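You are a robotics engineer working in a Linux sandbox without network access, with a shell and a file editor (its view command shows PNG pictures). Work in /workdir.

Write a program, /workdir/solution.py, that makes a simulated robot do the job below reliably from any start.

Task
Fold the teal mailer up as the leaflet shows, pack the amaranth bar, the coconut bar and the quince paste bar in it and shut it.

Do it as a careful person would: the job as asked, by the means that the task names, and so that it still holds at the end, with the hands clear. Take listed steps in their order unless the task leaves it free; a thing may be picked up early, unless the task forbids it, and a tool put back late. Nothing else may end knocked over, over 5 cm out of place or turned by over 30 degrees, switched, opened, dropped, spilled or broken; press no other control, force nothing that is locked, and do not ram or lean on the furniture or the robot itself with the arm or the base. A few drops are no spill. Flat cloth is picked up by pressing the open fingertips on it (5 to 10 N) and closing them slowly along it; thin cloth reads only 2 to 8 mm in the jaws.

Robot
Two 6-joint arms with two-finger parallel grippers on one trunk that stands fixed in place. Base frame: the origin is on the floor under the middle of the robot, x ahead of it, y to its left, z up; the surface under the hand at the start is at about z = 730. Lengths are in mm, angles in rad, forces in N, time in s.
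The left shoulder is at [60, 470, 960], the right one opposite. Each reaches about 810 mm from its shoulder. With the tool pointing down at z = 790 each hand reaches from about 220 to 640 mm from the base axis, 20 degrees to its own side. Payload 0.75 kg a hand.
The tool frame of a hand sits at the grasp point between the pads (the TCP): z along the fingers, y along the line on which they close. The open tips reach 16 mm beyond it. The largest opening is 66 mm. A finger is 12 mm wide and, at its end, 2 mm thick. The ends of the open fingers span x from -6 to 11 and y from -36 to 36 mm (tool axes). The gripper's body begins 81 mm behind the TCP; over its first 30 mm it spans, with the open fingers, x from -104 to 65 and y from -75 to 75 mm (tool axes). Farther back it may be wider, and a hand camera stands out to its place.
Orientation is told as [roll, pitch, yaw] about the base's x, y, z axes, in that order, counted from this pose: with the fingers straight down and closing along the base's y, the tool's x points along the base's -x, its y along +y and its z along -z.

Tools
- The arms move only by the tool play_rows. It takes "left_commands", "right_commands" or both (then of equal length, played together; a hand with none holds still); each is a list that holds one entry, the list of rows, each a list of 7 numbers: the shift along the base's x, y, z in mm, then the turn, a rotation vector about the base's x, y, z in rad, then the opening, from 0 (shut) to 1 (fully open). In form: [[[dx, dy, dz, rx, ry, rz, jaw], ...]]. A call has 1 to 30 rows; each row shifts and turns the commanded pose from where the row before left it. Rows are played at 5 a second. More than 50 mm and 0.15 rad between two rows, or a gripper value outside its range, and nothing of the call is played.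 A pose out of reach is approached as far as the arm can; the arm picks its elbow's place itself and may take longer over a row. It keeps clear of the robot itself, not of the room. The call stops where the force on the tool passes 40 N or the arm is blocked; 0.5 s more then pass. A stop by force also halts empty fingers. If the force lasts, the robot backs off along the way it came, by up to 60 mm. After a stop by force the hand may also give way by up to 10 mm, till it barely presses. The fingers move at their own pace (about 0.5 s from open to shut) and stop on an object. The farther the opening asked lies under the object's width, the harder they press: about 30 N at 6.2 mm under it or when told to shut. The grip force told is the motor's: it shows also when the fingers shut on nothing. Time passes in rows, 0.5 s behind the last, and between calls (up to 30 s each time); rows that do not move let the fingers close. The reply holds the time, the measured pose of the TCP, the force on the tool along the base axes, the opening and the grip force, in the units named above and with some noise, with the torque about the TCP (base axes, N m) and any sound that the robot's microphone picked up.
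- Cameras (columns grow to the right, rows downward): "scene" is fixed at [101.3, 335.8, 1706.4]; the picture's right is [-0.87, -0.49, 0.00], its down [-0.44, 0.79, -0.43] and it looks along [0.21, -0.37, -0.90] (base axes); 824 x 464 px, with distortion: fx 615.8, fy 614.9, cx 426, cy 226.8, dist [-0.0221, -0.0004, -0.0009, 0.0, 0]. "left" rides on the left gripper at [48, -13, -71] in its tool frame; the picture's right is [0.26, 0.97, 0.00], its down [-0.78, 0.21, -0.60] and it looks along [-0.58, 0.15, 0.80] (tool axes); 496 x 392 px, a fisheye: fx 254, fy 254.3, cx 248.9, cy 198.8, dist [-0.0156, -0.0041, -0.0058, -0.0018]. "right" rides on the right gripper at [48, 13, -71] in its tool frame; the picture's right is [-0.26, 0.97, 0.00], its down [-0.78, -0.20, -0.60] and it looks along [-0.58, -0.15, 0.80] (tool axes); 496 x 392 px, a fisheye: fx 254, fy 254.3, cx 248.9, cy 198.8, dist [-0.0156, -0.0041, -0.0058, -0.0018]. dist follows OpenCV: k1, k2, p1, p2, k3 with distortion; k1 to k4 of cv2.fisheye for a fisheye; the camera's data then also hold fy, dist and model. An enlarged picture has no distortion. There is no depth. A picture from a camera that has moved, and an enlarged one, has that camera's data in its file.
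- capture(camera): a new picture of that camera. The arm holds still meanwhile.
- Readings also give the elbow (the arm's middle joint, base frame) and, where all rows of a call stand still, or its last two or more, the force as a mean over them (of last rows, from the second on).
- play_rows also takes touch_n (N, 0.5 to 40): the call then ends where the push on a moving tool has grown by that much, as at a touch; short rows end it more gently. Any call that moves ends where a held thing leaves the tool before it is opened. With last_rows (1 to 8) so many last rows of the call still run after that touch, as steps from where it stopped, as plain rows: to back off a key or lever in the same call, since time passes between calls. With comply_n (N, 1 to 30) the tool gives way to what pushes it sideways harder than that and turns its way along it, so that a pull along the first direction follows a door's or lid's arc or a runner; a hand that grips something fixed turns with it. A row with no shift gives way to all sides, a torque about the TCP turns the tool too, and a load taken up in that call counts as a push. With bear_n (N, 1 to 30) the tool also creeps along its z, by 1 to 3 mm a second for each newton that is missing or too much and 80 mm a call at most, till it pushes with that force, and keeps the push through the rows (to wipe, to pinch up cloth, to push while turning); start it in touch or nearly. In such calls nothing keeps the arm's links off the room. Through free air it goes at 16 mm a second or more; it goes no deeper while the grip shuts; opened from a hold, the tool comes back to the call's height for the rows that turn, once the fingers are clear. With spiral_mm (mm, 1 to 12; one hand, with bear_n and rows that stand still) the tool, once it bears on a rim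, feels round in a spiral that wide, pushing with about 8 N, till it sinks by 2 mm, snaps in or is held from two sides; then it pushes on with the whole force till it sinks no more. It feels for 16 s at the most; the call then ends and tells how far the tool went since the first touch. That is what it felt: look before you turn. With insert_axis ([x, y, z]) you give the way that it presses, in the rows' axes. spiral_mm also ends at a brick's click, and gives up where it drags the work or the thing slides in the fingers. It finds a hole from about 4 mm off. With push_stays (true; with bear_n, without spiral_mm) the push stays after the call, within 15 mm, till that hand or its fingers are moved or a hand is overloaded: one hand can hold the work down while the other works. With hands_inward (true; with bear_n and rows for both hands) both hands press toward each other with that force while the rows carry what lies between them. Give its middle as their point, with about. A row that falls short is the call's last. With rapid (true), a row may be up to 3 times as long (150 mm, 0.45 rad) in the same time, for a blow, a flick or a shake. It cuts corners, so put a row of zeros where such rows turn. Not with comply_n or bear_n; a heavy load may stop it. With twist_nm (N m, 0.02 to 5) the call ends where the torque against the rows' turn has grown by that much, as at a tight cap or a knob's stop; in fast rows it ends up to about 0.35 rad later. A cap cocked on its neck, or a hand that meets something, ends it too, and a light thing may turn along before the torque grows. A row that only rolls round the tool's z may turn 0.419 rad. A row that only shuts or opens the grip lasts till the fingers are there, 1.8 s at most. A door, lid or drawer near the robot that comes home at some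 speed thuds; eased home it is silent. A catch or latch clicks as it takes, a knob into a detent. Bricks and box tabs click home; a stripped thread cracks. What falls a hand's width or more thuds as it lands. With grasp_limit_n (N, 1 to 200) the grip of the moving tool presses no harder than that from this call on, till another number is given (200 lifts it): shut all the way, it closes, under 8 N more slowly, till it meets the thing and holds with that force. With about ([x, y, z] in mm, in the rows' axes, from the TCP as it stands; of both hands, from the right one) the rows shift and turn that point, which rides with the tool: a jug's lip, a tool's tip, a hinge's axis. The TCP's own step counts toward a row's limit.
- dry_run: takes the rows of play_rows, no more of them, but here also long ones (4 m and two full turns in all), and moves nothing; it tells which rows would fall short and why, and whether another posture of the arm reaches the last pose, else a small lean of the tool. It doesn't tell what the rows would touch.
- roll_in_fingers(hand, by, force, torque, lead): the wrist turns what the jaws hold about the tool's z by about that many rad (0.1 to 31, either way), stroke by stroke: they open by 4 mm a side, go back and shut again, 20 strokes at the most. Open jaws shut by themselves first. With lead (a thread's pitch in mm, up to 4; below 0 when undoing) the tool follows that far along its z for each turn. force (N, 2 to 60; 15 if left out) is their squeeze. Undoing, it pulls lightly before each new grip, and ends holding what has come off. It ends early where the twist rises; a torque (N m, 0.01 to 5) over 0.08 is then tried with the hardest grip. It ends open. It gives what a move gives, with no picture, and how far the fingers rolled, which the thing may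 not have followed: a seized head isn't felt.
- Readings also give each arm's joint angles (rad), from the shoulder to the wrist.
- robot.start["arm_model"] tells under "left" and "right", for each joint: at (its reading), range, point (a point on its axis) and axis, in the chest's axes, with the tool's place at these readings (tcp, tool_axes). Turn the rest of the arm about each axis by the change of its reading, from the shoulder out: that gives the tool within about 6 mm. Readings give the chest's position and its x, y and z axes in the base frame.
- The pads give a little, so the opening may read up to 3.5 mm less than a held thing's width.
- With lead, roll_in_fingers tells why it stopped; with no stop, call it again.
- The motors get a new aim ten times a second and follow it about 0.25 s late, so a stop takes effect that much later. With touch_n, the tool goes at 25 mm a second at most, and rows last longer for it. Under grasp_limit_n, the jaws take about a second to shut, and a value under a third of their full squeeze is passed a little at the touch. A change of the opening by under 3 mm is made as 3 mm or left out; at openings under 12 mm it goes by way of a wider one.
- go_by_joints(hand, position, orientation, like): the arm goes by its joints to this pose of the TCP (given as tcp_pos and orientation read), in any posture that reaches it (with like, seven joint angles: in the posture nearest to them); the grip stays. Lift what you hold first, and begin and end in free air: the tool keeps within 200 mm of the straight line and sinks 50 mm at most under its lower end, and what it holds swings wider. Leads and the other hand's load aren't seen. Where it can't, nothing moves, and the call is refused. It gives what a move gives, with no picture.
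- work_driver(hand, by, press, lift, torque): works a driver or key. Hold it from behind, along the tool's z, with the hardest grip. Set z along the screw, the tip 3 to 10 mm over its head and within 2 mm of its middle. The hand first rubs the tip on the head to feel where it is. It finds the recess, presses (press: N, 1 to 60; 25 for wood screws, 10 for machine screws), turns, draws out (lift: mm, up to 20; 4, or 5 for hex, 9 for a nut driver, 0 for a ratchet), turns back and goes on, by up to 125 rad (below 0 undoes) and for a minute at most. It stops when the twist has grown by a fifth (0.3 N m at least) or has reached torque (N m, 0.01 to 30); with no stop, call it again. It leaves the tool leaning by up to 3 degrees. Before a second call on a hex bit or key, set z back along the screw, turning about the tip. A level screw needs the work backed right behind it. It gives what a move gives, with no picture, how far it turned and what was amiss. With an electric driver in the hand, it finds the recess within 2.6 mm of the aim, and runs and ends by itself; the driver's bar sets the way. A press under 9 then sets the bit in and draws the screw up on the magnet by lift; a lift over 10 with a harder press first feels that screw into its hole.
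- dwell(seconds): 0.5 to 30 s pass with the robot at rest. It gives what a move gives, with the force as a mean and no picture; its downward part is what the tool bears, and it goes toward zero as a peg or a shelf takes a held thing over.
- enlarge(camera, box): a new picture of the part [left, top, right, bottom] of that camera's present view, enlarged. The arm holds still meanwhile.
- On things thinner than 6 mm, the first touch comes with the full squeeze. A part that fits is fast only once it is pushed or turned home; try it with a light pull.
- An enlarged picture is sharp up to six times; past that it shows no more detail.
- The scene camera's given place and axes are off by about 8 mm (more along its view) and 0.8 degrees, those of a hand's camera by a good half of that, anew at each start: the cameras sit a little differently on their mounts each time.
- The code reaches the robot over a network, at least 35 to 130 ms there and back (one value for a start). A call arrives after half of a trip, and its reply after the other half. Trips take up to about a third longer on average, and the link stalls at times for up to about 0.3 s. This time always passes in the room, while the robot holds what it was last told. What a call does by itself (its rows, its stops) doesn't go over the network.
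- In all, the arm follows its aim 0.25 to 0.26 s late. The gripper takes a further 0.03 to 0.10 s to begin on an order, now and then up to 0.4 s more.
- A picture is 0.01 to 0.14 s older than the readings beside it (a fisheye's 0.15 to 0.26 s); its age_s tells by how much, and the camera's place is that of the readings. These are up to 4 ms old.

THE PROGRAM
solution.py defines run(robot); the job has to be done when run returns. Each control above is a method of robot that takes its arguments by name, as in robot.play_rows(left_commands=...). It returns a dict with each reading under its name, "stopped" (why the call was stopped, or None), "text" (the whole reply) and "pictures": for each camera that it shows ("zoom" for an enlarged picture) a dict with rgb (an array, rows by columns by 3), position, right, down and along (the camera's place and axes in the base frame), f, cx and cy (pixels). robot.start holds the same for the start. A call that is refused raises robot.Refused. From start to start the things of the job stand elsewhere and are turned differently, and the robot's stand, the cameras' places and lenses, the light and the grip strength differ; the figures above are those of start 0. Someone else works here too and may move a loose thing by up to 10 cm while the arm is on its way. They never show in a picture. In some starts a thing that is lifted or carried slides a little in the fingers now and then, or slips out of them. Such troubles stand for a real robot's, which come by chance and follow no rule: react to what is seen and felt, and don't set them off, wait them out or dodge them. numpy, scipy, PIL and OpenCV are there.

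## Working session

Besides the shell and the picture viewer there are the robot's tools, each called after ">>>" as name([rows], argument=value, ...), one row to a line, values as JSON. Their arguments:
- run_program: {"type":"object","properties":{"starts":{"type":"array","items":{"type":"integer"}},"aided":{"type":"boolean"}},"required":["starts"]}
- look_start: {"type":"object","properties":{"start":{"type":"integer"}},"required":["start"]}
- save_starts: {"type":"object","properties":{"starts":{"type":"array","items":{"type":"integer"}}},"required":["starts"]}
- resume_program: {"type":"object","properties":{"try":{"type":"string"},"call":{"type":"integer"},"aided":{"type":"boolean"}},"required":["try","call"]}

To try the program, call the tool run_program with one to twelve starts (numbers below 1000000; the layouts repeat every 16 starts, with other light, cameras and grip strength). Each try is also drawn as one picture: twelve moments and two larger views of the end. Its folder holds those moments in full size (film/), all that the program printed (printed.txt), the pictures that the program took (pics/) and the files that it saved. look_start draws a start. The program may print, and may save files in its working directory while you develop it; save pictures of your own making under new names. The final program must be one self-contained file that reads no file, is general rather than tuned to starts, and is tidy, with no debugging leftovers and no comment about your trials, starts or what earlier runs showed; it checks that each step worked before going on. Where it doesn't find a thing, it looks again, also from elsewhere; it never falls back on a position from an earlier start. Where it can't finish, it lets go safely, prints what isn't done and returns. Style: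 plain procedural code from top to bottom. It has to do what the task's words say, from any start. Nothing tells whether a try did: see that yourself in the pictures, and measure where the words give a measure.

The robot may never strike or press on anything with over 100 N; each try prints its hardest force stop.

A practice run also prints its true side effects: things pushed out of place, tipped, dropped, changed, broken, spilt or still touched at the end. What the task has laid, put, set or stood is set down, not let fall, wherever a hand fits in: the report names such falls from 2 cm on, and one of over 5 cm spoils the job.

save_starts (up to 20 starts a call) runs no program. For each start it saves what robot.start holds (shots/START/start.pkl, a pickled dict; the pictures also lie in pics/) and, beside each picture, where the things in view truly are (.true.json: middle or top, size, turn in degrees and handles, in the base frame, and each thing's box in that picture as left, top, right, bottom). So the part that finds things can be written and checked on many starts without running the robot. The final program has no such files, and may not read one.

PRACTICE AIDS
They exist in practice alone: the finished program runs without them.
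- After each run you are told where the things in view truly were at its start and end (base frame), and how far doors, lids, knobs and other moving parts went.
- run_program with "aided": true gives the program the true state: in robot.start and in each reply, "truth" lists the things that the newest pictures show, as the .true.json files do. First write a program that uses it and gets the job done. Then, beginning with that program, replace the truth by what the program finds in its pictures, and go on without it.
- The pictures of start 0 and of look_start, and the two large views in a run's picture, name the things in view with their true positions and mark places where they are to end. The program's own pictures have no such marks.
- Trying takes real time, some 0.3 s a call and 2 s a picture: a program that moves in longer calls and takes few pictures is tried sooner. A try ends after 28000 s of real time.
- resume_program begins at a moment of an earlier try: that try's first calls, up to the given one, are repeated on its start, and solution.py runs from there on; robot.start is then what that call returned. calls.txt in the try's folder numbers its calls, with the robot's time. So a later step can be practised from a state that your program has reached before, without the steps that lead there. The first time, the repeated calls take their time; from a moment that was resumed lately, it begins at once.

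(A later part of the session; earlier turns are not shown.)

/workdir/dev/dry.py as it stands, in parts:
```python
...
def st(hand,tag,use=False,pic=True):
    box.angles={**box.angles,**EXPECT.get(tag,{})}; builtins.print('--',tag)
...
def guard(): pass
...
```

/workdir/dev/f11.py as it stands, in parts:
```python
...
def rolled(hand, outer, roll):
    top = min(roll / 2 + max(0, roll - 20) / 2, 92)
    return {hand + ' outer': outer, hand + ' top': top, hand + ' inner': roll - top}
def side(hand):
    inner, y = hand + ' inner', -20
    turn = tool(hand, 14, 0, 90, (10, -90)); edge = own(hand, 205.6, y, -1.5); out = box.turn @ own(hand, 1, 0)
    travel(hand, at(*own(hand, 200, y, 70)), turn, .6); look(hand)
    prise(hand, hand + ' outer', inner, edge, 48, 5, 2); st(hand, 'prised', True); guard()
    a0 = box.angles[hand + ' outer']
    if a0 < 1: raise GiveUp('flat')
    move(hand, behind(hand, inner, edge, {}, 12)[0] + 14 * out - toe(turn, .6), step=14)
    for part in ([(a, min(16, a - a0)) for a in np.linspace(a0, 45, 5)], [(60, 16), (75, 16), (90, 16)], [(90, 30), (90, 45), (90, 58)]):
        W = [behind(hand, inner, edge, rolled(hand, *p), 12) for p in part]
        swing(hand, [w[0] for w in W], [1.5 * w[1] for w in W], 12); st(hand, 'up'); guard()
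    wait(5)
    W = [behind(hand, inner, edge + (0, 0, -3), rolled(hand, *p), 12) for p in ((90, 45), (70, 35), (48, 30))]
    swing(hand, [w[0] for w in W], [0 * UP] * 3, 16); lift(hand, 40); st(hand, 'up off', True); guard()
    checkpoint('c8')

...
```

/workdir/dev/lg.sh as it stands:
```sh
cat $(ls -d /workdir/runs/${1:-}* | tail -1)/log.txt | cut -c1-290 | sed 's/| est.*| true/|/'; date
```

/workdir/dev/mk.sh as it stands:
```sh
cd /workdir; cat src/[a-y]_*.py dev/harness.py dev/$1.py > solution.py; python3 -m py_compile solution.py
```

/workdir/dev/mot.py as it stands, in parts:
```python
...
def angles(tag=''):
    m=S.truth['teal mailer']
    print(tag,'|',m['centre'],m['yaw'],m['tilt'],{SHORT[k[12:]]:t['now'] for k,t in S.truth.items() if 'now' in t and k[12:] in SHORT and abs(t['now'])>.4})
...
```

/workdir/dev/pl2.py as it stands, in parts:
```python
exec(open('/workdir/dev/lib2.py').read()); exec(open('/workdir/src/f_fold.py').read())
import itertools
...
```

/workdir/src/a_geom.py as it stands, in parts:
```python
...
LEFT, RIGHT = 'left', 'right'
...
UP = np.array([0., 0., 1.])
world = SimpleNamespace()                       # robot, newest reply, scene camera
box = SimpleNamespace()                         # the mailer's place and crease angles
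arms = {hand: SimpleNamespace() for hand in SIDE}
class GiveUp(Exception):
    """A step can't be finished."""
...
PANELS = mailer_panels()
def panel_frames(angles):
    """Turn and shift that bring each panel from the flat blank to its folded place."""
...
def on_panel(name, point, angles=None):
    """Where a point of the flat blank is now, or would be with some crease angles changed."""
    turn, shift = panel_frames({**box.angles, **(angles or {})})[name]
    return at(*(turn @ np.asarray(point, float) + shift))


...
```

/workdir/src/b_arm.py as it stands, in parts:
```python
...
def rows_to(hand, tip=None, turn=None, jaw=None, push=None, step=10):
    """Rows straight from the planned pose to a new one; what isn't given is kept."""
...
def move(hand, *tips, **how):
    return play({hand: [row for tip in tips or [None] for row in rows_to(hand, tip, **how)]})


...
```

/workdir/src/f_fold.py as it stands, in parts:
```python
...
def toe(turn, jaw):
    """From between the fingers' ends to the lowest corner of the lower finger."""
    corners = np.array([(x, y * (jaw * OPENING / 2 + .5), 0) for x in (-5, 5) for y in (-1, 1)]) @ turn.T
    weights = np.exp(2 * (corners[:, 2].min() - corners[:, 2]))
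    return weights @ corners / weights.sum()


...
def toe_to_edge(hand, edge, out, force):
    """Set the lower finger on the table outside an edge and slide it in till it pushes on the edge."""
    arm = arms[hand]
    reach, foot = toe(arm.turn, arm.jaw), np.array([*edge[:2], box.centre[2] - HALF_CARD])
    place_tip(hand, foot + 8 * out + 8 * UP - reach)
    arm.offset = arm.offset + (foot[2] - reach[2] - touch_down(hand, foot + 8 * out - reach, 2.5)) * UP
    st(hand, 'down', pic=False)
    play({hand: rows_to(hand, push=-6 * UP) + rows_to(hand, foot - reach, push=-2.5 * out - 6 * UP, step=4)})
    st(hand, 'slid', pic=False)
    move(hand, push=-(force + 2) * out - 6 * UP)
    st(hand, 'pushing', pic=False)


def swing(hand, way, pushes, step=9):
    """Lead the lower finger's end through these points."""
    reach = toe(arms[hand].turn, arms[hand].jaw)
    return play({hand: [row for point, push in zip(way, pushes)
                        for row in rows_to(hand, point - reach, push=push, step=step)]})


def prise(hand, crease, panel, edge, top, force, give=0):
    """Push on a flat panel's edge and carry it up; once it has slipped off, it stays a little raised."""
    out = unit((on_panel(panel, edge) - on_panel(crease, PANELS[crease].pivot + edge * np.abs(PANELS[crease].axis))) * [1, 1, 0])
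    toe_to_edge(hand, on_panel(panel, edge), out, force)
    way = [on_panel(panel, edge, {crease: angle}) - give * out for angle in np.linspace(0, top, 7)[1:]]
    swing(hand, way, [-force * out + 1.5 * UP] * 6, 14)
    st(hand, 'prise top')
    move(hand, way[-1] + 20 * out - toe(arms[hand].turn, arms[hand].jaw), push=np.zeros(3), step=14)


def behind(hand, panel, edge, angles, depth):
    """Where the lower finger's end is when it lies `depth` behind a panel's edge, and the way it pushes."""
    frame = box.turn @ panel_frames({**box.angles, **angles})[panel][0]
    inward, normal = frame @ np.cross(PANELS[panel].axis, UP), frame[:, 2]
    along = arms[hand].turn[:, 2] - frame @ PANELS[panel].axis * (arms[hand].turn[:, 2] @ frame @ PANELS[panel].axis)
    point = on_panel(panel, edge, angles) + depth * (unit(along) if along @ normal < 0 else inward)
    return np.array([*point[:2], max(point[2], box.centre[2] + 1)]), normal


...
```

>>> resume_program(try="036_start15", call=217, aided=true)

```text
start 15: the program ran to its end; ended at 494 s after 11 calls; force stops 0; side effects: gift box is still touched; picture: runs/037_start15/film.png
truly, at the start (base frame, mm): teal mailer middle [295.0, -44.0, 731.0], turned -120.0 degrees; amaranth bar middle [446.0, 205.0, 738.0], turned -85.0 degrees; teal mailer inside top [299.0, -46.0, 733.0], turned -120.0 degrees; coconut bar middle [249.0, 225.0, 738.0], turned -98.0 degrees; quince paste bar middle [563.0, 185.0, 738.0], turned 134.0 degrees; teal mailer front wall middle [225.0, -5.0, 731.0], turned to 0.0 degrees (shut 90.0, open 0.0); teal mailer back wall middle [366.0, -85.0, 731.0], turned to -0.0 degrees (shut 90.0, open 0.0); teal mailer left outer wall middle [351.0, 54.0, 731.0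], turned to -0.0 degrees (shut 90.0, open 0.0); teal mailer left inner wall middle [383.0, 110.0, 731.0], turned to -0.0 degrees (shut 90.0, open 0.0); teal mailer left front ear middle [277.0, 84.0, 731.0], turned to -0.0 degrees (shut 90.0, open 0.0); teal mailer right outer wall middle [239.0, -143.0, 731.0], turned to -0.0 degrees (shut 90.0, open 0.0); teal mailer left back ear middle [415.0, 5.0, 731.0], turned to 0.0 degrees (shut 90.0, open 0.0); teal mailer right front ear middle [175.0, -94.0, 731.0], turned to -0.0 degrees (shut 90.0, open 0.0); teal mailer left wall top middle [368.0, 82.0, 731.0], turned to -0.0 degrees (shut 90.0, open 0.0); teal mailer right back ear middle [314.0, -173.0, 731.0], turned to 0.0 degrees (shut 90.0, open 0.0); teal mailer right wall top middle [223.0, -171.0, 731.0], turned to -0.0 degrees (shut 90.0, open 0.0)
truly, at the end (base frame, mm): teal mailer middle [368.0, -47.0, 731.0], turned -90.0 degrees; amaranth bar middle [446.0, 205.0, 738.0], turned -85.0 degrees; teal mailer inside top [372.0, -47.0, 733.0], turned -90.0 degrees; coconut bar middle [249.0, 225.0, 738.0], turned -98.0 degrees; quince paste bar middle [563.0, 185.0, 738.0], turned 134.0 degrees; teal mailer right front ear middle [336.0, -132.0, 762.0], turned to 78.2 degrees (shut 90.0, open 0.0); teal mailer front wall middle [313.0, -48.0, 760.0], turned to 82.5 degrees (shut 90.0, open 0.0); teal mailer right back ear middle [401.0, -128.0, 762.0], turned to 87.5 degrees (shut 90.0, open 0.0); teal mailer right outer wall middle [369.0, -160.0, 732.0], turned to 0.1 degrees (shut 90.0, open 0.0); teal mailer back wall middle [423.0, -47.0, 761.0], turned to 84.6 degrees (shut 90.0, open 0.0); teal mailer right wall top middle [370.0, -193.0, 732.0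], turned to -0.0 degrees (shut 90.0, open 0.0); teal mailer left lid wing middle [422.0, 47.0, 840.0], turned to 0.1 degrees (shut 90.0, open 0.0); teal mailer left inner wall middle [367.0, 131.0, 732.0], turned to -1.6 degrees (shut 90.0, open 0.0); teal mailer left wall top middle [367.0, 99.0, 732.0], turned to 1.7 degrees (shut 90.0, open 0.0); teal mailer left front ear middle [335.0, 33.0, 762.0], turned to 89.3 degrees (shut 90.0, open 0.0); teal mailer lid middle [423.0, -47.0, 840.0], turned to 8.7 degrees (shut 90.0, open 0.0)
truly, parts that move: teal mailer front wall turns from 90 (shut) to 0 (open) degrees: 0 at the start, 0 to 88 on the way, 82.5 at the end; teal mailer back wall turns from 90 (shut) to 0 (open) degrees: -0 at the start, -0 to 85.2 on the way, 84.6 at the end; teal mailer left outer wall turns from 90 (shut) to 0 (open) degrees: -0 at the start, -0 to 0.3 on the way, 0.3 at the end; teal mailer left inner wall turns from 90 (shut) to 0 (open) degrees: -0 at the start, -1.6 to -0 on the way, -1.6 at the end; teal mailer left front ear turns from 90 (shut) to 0 (open) degrees: -0 at the start, -0 to 89.4 on the way, 89.3 at the end; teal mailer right outer wall turns from 90 (shut) to 0 (open) degrees: -0 at the start, -0 to 0.1 on the way, 0.1 at the end; teal mailer left back ear turns from 90 (shut) to 0 (open) degrees: 0 at the start, 0 to 92.5 on the way, 92.5 at the end; teal mailer right front ear turns from 90 (shut) to 0 (open) degrees: -0 at the start, -0 to 78.2 on the way, 78.2 at the end
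```

```bash
cd /workdir; sh dev/lg.sh
```

```text
look left 123 [0.3 0.6 0.5] moved [ 1.1 -0.6 -1.3] offset [0.  0.  0.8]
   down
      toe [-214.4  -18.8   -1.5] tip [-194.7  -15.     4.2] plan [-193.9  -16.3    5.4] F [7.1 6.1 7.1] w 38.9
   slid
      toe [-210.9  -18.8   -1.7] tip [-191.2  -15.1    3.9] plan [-185.9  -16.3    4.2] F [-14.7  -6.9  16.2] w 41.4
   pushing
      toe [-203.4  -18.2   -0.3] tip [-183.7  -14.5    5.4] plan [-185.9  -16.3    4.2] F [-9.4 -2.2 -1.5] w 41.4
[226 t=492] prise top (127) | [368.0, -47.0] -90.0 0 RFear=78 front=82 RBear=88 back=85 lid=9 LFear=89 LBear=92 Ltop=2 tuck=104
      toe [-157.1  -19.2  100. ] tip [-137.4  -15.2  105.7] plan [-147.1  -18.4   95.8] F [-0.8 -0.7 -3.2] w 40.0
[228 t=494] prised (133) | [368.0, -47.0] -90.0 0 RFear=78 front=82 RBear=88 back=85 lid=9 LFear=89 LBear=92 Ltop=2 Linner=-2 tuck=104
      toe [-185.4  -22.7   90.9] tip [-165.8  -18.7   96.5] plan [-167.3  -18.5   95.8] F [ 4.5  3.6 -1.6] w 40.0
Traceback (most recent call last):
  File "solution.py", line 971, in run
    try: body(Spy(robot))
         ~~~~^^^^^^^^^^^^
  File "solution.py", line 1041, in body
    side(LEFT)
    ~~~~^^^^^^
  File "solution.py", line 1012, in side
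    if a0 < 1: raise GiveUp('flat')
               ^^^^^^^^^^^^^^^^^^^^
<run_path>.GiveUp: flat

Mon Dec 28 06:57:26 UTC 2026
```

```bash
cd /workdir; python3 - <<'E'
s=open('src/f_fold.py').read()
a=s.index("def prise"); b=s.index("def behind")
s=s[:a]+'''def prise(hand, creases, panel, edge, top, force):
    """Push on a flat panel's edge and carry it up; once it has slipped off, it stays a little raised."""
    outward = np.cross(UP, PANELS[panel].axis)
    poses = [{crease: angle / len(creases) for crease in creases} for angle in np.linspace(0, top, 8)]
    way = [on_panel(panel, edge, angles) for angles in poses]
    frames = [box.turn @ panel_frames({**box.angles, **angles})[panel][0] for angles in poses]
    toe_to_edge(hand, way[0], frames[0] @ outward, force)
    for part in (slice(1, 3), slice(3, 5), slice(5, 8)):
        swing(hand, way[part], [frame @ (1.5 * UP - force * outward) for frame in frames[part]], 14); world.robot.capture(camera=hand); st(hand, 'prising')
    move(hand, way[-1] + frames[-1] @ (12 * outward - 12 * UP) - toe(arms[hand].turn, arms[hand].jaw), push=np.zeros(3), step=14)


'''+s[b:]
open('src/f_fold.py','w').write(s)
s=open('dev/f11.py').read()
s=s.replace("prise(hand, hand + ' outer', inner, edge, 48, 5, 2)","prise(hand, [hand + ' top', inner], inner, edge, 70, 9)")
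s=s.replace("    a0 = box.angles[hand + ' outer']\n    if a0 < 1: raise GiveUp('flat')\n","    a0 = box.angles[hand + ' outer']; r0 = box.angles[hand + ' top'] + box.angles[inner]\n    if r0 < 3: raise GiveUp('flat')\n")
s=s.replace("[(a, min(16, a - a0)) for a in np.linspace(a0, 45, 5)], [(60, 16), (75, 16), (90, 16)], [(90, 30), (90, 45), (90, 58)]","[(a, r0 + min(20, a - a0)) for a in np.linspace(a0, 45, 5)], [(60, 32), (75, 34), (90, 35)], [(90, 45), (90, 58)]")
s=s.replace("edge, rolled(hand, *p), 12) for p in part","edge, rolled(hand, *p), 15) for p in part").replace("st(hand, 'up'); guard()","world.robot.capture(camera=hand); st(hand, 'up'); guard()")
s=s.replace("    move(hand, behind(hand, inner, edge, {}, 12)[0] + 14 * out","    move(hand, behind(hand, inner, edge, {}, 15)[0] + 14 * out")
s=s.replace("    side(LEFT)","    move(RIGHT, push=-20 * UP)\n    side(LEFT)")
s=s.replace("st(hand, 'prised', True)","world.robot.capture(camera=hand); st(hand, 'prised', True)").replace("st(hand, 'up off', True)","world.robot.capture(camera=hand); st(hand, 'up off', True)")
open('dev/f11.py','w').write(s)
E
sh dev/mk.sh f11; sed -i "s/'prised':{'left outer':6}/'prised':{'left top':5,'left inner':3,'left outer':0}/" dev/exp1.txt; python3 dev/dry.py "$(cat dev/exp1.txt)" | cut -c1-110 | grep -v '^--' | tail -3
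```

```text
l  3 body (-1, 'rail/left inner') fing (-1, 'left front ear') hand 15 low 99 plat 29 q2 0.78 q3 1.37 q5 0.93 q
l  1 body (-1, 'rail/left inner') fing (3, 'left outer') hand 17 low 99 plat 29 q2 0.78 q3 1.38 q5 0.93 q4 0.1
l lift 4 body (11, 'cube/tuck') fing (2, 'tuck') hand 21 low 99 plat 31 q2 0.74 q3 1.35 q5 0.97 q4 0.1 q6 2.0
```

>>> resume_program(try="036_start15", call=217, aided=true)

```text
start 15: the program ran to its end; ended at 496 s after 20 calls; force stops 0; side effects: gift box is still touched; picture: runs/038_start15/film.png
truly, at the start (base frame, mm): teal mailer middle [295.0, -44.0, 731.0], turned -120.0 degrees; amaranth bar middle [446.0, 205.0, 738.0], turned -85.0 degrees; teal mailer inside top [299.0, -46.0, 733.0], turned -120.0 degrees; coconut bar middle [249.0, 225.0, 738.0], turned -98.0 degrees; quince paste bar middle [563.0, 185.0, 738.0], turned 134.0 degrees; teal mailer front wall middle [225.0, -5.0, 731.0], turned to 0.0 degrees (shut 90.0, open 0.0); teal mailer back wall middle [366.0, -85.0, 731.0], turned to -0.0 degrees (shut 90.0, open 0.0); teal mailer left outer wall middle [351.0, 54.0, 731.0], turned to -0.0 degrees (shut 90.0, open 0.0); teal mailer left inner wall middle [383.0, 110.0, 731.0], turned to -0.0 degrees (shut 90.0, open 0.0); teal mailer left front ear middle [277.0, 84.0, 731.0], turned to -0.0 degrees (shut 90.0, open 0.0); teal mailer right outer wall middle [239.0, -143.0, 731.0], turned to -0.0 degrees (shut 90.0, open 0.0); teal mailer left back ear middle [415.0, 5.0, 731.0], turned to 0.0 degrees (shut 90.0, open 0.0); teal mailer right front ear middle [175.0, -94.0, 731.0], turned to -0.0 degrees (shut 90.0, open 0.0); teal mailer left wall top middle [368.0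, 82.0, 731.0], turned to -0.0 degrees (shut 90.0, open 0.0); teal mailer right back ear middle [314.0, -173.0, 731.0], turned to 0.0 degrees (shut 90.0, open 0.0); teal mailer right wall top middle [223.0, -171.0, 731.0], turned to -0.0 degrees (shut 90.0, open 0.0)
truly, at the end (base frame, mm): teal mailer middle [368.0, -48.0, 731.0], turned -90.0 degrees; amaranth bar middle [446.0, 205.0, 738.0], turned -85.0 degrees; teal mailer inside top [372.0, -48.0, 733.0], turned -90.0 degrees; coconut bar middle [249.0, 225.0, 738.0], turned -98.0 degrees; quince paste bar middle [563.0, 185.0, 738.0], turned 134.0 degrees; teal mailer right front ear middle [335.0, -133.0, 762.0], turned to 78.2 degrees (shut 90.0, open 0.0); teal mailer front wall middle [313.0, -48.0, 760.0], turned to 82.5 degrees (shut 90.0, open 0.0); teal mailer right back ear middle [400.0, -129.0, 762.0], turned to 87.4 degrees (shut 90.0, open 0.0); teal mailer right outer wall middle [369.0, -161.0, 732.0], turned to 0.1 degrees (shut 90.0, open 0.0); teal mailer back wall middle [422.0, -48.0, 761.0], turned to 84.6 degrees (shut 90.0, open 0.0); teal mailer left inner wall middle [367.0, 130.0, 733.0], turned to -0.3 degrees (shut 90.0, open 0.0); teal mailer left wall top middle [367.0, 98.0, 732.0], turned to -0.4 degrees (shut 90.0, open 0.0); teal mailer left outer wall middle [367.0, 65.0, 732.0], turned to 0.9 degrees (shut 90.0, open 0.0); teal mailer left front ear middle [335.0, 32.0, 762.0], turned to 89.3 degrees (shut 90.0, open 0.0); teal mailer right wall top middle [369.0, -194.0, 732.0], turned to -0.0 degrees (shut 90.0, open 0.0); teal mailer left lid wing middle [422.0, 46.0, 840.0], turned to 0.1 degrees (shut 90.0, open 0.0)
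truly, parts that move: teal mailer front wall turns from 90 (shut) to 0 (open) degrees: 0 at the start, 0 to 82.5 on the way, 82.5 at the end; teal mailer back wall turns from 90 (shut) to 0 (open) degrees: -0 at the start, -0 to 84.8 on the way, 84.6 at the end; teal mailer left outer wall turns from 90 (shut) to 0 (open) degrees: -0 at the start, -0 to 0.9 on the way, 0.9 at the end; teal mailer left inner wall turns from 90 (shut) to 0 (open) degrees: -0 at the start, -0.3 to 11.5 on the way, -0.3 at the end; teal mailer left front ear turns from 90 (shut) to 0 (open) degrees: -0 at the start, -0 to 89.3 on the way, 89.3 at the end; teal mailer right outer wall turns from 90 (shut) to 0 (open) degrees: -0 at the start, -0 to 0.1 on the way, 0.1 at the end; teal mailer left back ear turns from 90 (shut) to 0 (open) degrees: 0 at the start, 0 to 92.5 on the way, 92.5 at the end; teal mailer right front ear turns from 90 (shut) to 0 (open) degrees: -0 at the start, -0 to 78.2 on the way, 78.2 at the end
```

```bash
cd /workdir; sh dev/lg.sh | sed 's/RFear=[0-9]* //; s/RBear=[0-9]* //; s/tuck=104//'
```

```text
look left 125 [0.3 0.6 0.6] moved [ 1.1 -0.3 -1.5] offset [0.  0.  0.8]
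   down
      toe [-214.4  -18.9   -1.5] tip [-194.7  -15.2    4.2] plan [-193.9  -16.3    5.6] F [ 3.   3.2 13. ] w 39.6
   slid
      toe [-211.4  -18.4   -1.6] tip [-191.7  -14.6    4. ] plan [-185.9  -16.3    4.2] F [-13.9  -6.8  15.6] w 41.4
   pushing
      toe [-202.3  -16.9    1.1] tip [-182.6  -13.2    6.8] plan [-185.9  -16.3    4.2] F [-13.4  -2.3  -1.1] w 42.2
[228 t=492] prising (141) | [368.0, -48.0] -90.0 0 front=82 back=85 lid=9 LFear=89 LBear=92 Ltop=11 Linner=12 
      toe [-202.   -19.6   21.5] tip [-182.4  -15.5   27.2] plan [-186.1  -19.4   24.7] F [-10.   -3.7  -1.2] w 41.4
[231 t=493] prising (157) | [368.0, -48.0] -90.0 0 front=82 back=85 lid=9 LFear=89 LBear=92 
      toe [-187.4  -20.9   41.7] tip [-167.8  -16.8   47.4] plan [-176.5  -19.4   43.1] F [-0.1 -0.7 -4.4] w 40.0
[234 t=494] prising (140) | [368.0, -48.0] -90.0 0 front=82 back=85 lid=9 LFear=89 LBear=92 
      toe [-170.7  -24.9   51.4] tip [-151.1  -20.8   57. ] plan [-152.3  -19.    62. ] F [-4.7 -3.4  1. ] w 40.0
[237 t=496] prised (143) | [368.0, -48.0] -90.0 0 front=82 back=85 lid=9 LFear=89 LBear=92 
      toe [-189.   -24.7   63.6] tip [-169.3  -20.6   69.3] plan [-167.6  -19.1   69.2] F [ 4.4  2.9 -3.2] w 40.0
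Traceback (most recent call last):
  File "solution.py", line 973, in run
    try: body(Spy(robot))
         ~~~~^^^^^^^^^^^^
  File "solution.py", line 1044, in body
    side(LEFT)
    ~~~~^^^^^^
  File "solution.py", line 1014, in side
    if r0 < 3: raise GiveUp('flat')
               ^^^^^^^^^^^^^^^^^^^^
<run_path>.GiveUp: flat

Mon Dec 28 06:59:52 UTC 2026
```

```bash
cd /workdir; python3 - <<'E'
s=open('src/f_fold.py').read()
a=s.index("    for part in (slice(1, 3)"); b=s.index("    move(hand, way[-1] + frames")
s=s[:a]+"    swing(hand, way[1:], [frame @ (1.5 * UP - force * outward) for frame in frames[1:]], 20); world.robot.capture(camera=hand); st(hand, 'prising')\n"+s[b:]
s=s.replace("    st(hand, 'down', pic=False)\n","").replace("    st(hand, 'slid', pic=False)\n","")
s=s.replace("step=4)})\n    move(hand, push=-(force + 2) * out - 6 * UP)","step=4)\n          + rows_to(hand, push=-force * out - 6 * UP)})")
s=s.replace("np.linspace(0, top, 8)","np.linspace(0, top, 7)")
open('src/f_fold.py','w').write(s)
s=open('dev/f11.py').read()
s=s.replace("inner, edge, 70, 9)","inner, edge, 72, 13)").replace("push=-20 * UP","push=-23 * UP")
open('dev/f11.py','w').write(s)
E
sh dev/mk.sh f11; python3 dev/dry.py "$(cat dev/exp1.txt)" | cut -c1-110 | grep -v '^--' | tail -1
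```

```text
l lift 4 body (11, 'cube/tuck') fing (2, 'tuck') hand 21 low 99 plat 31 q2 0.74 q3 1.35 q5 0.97 q4 0.1 q6 2.0
```

>>> resume_program(try="036_start15", call=217, aided=true)

```text
start 15: the program ran to its end; ended at 494 s after 13 calls; force stops 0; side effects: gift box is still touched; picture: runs/039_start15/film.png
truly, at the start (base frame, mm): teal mailer middle [295.0, -44.0, 731.0], turned -120.0 degrees; amaranth bar middle [446.0, 205.0, 738.0], turned -85.0 degrees; teal mailer inside top [299.0, -46.0, 733.0], turned -120.0 degrees; coconut bar middle [249.0, 225.0, 738.0], turned -98.0 degrees; quince paste bar middle [563.0, 185.0, 738.0], turned 134.0 degrees; teal mailer front wall middle [225.0, -5.0, 731.0], turned to 0.0 degrees (shut 90.0, open 0.0); teal mailer back wall middle [366.0, -85.0, 731.0], turned to -0.0 degrees (shut 90.0, open 0.0); teal mailer left outer wall middle [351.0, 54.0, 731.0], turned to -0.0 degrees (shut 90.0, open 0.0); teal mailer left inner wall middle [383.0, 110.0, 731.0], turned to -0.0 degrees (shut 90.0, open 0.0); teal mailer left front ear middle [277.0, 84.0, 731.0], turned to -0.0 degrees (shut 90.0, open 0.0); teal mailer right outer wall middle [239.0, -143.0, 731.0], turned to -0.0 degrees (shut 90.0, open 0.0); teal mailer left back ear middle [415.0, 5.0, 731.0], turned to 0.0 degrees (shut 90.0, open 0.0); teal mailer right front ear middle [175.0, -94.0, 731.0], turned to -0.0 degrees (shut 90.0, open 0.0); teal mailer left wall top middle [368.0, 82.0, 731.0], turned to -0.0 degrees (shut 90.0, open 0.0); teal mailer right back ear middle [314.0, -173.0, 731.0], turned to 0.0 degrees (shut 90.0, open 0.0); teal mailer right wall top middle [223.0, -171.0, 731.0],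 turned to -0.0 degrees (shut 90.0, open 0.0)
truly, at the end (base frame, mm): teal mailer middle [367.0, -47.0, 731.0], turned -89.0 degrees; amaranth bar middle [446.0, 205.0, 738.0], turned -85.0 degrees; teal mailer inside top [371.0, -47.0, 733.0], turned -89.0 degrees; coconut bar middle [249.0, 225.0, 738.0], turned -98.0 degrees; quince paste bar middle [563.0, 185.0, 738.0], turned 134.0 degrees; teal mailer right front ear middle [336.0, -132.0, 762.0], turned to 78.2 degrees (shut 90.0, open 0.0); teal mailer front wall middle [312.0, -48.0, 760.0], turned to 82.5 degrees (shut 90.0, open 0.0); teal mailer right back ear middle [401.0, -127.0, 762.0], turned to 87.5 degrees (shut 90.0, open 0.0); teal mailer right outer wall middle [370.0, -160.0, 732.0], turned to 0.0 degrees (shut 90.0, open 0.0); teal mailer back wall middle [421.0, -45.0, 761.0], turned to 84.7 degrees (shut 90.0, open 0.0); teal mailer left inner wall middle [363.0, 131.0, 732.0], turned to 1.0 degrees (shut 90.0, open 0.0); teal mailer left wall top middle [364.0, 99.0, 732.0], turned to 0.8 degrees (shut 90.0, open 0.0); teal mailer left outer wall middle [365.0, 66.0, 731.0], turned to -0.0 degrees (shut 90.0, open 0.0); teal mailer left front ear middle [333.0, 33.0, 762.0], turned to 89.3 degrees (shut 90.0, open 0.0); teal mailer right wall top middle [371.0, -192.0, 732.0], turned to -0.0 degrees (shut 90.0, open 0.0); teal mailer left lid wing middle [419.0, 48.0, 840.0], turned to 0.1 degrees (shut 90.0, open 0.0)
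truly, parts that move: teal mailer front wall turns from 90 (shut) to 0 (open) degrees: 0 at the start, 0 to 82.5 on the way, 82.5 at the end; teal mailer back wall turns from 90 (shut) to 0 (open) degrees: -0 at the start, -0 to 84.8 on the way, 84.7 at the end; teal mailer left outer wall turns from 90 (shut) to 0 (open) degrees: -0 at the start, -0 to -0 on the way, -0 at the end; teal mailer left inner wall turns from 90 (shut) to 0 (open) degrees: -0 at the start, -0 to 1 on the way, 1 at the end; teal mailer left front ear turns from 90 (shut) to 0 (open) degrees: -0 at the start, -0 to 89.3 on the way, 89.3 at the end; teal mailer right outer wall turns from 90 (shut) to 0 (open) degrees: -0 at the start, -0 to -0 on the way, 0 at the end; teal mailer left back ear turns from 90 (shut) to 0 (open) degrees: 0 at the start, 0 to 92.5 on the way, 92.5 at the end; teal mailer right front ear turns from 90 (shut) to 0 (open) degrees: -0 at the start, -0 to 78.2 on the way, 78.2 at the end
```

```bash
cd /workdir; sh dev/lg.sh | sed 's/RFear=[0-9]* //; s/RBear=[0-9]* //; s/tuck=104//' | grep -v '^  File\|^    [ ~]*[~^]'
```

```text
look left 123 [0.3 0.6 0.6] moved [ 1.1 -0.1 -1.5] offset [0.  0.  0.8]
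   pushing
      toe [-202.6  -14.1    2.4] tip [-182.9  -10.3    8.1] plan [-185.9  -16.3    4.2] F [-18.2  -1.8  -0.3] w 42.9
[227 t=492] prising (132) | [367.0, -47.0] -89.0 0 front=82 back=85 lid=9 LFear=89 LBear=92 
      toe [-169.8  -24.4   47.4] tip [-150.1  -20.6   53.1] plan [-149.6  -15.7   62.8] F [-4.4 -2.6  0.6] w 40.0
[230 t=494] prised (130) | [367.0, -47.0] -89.0 0 front=82 back=85 lid=9 LFear=89 LBear=92 
      toe [-185.6  -20.5   64.8] tip [-165.9  -16.7   70.4] plan [-164.5  -15.6   70.5] F [ 3.7  2.7 -2.2] w 40.0
Traceback (most recent call last):
<run_path>.GiveUp: flat

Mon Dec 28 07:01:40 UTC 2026
```

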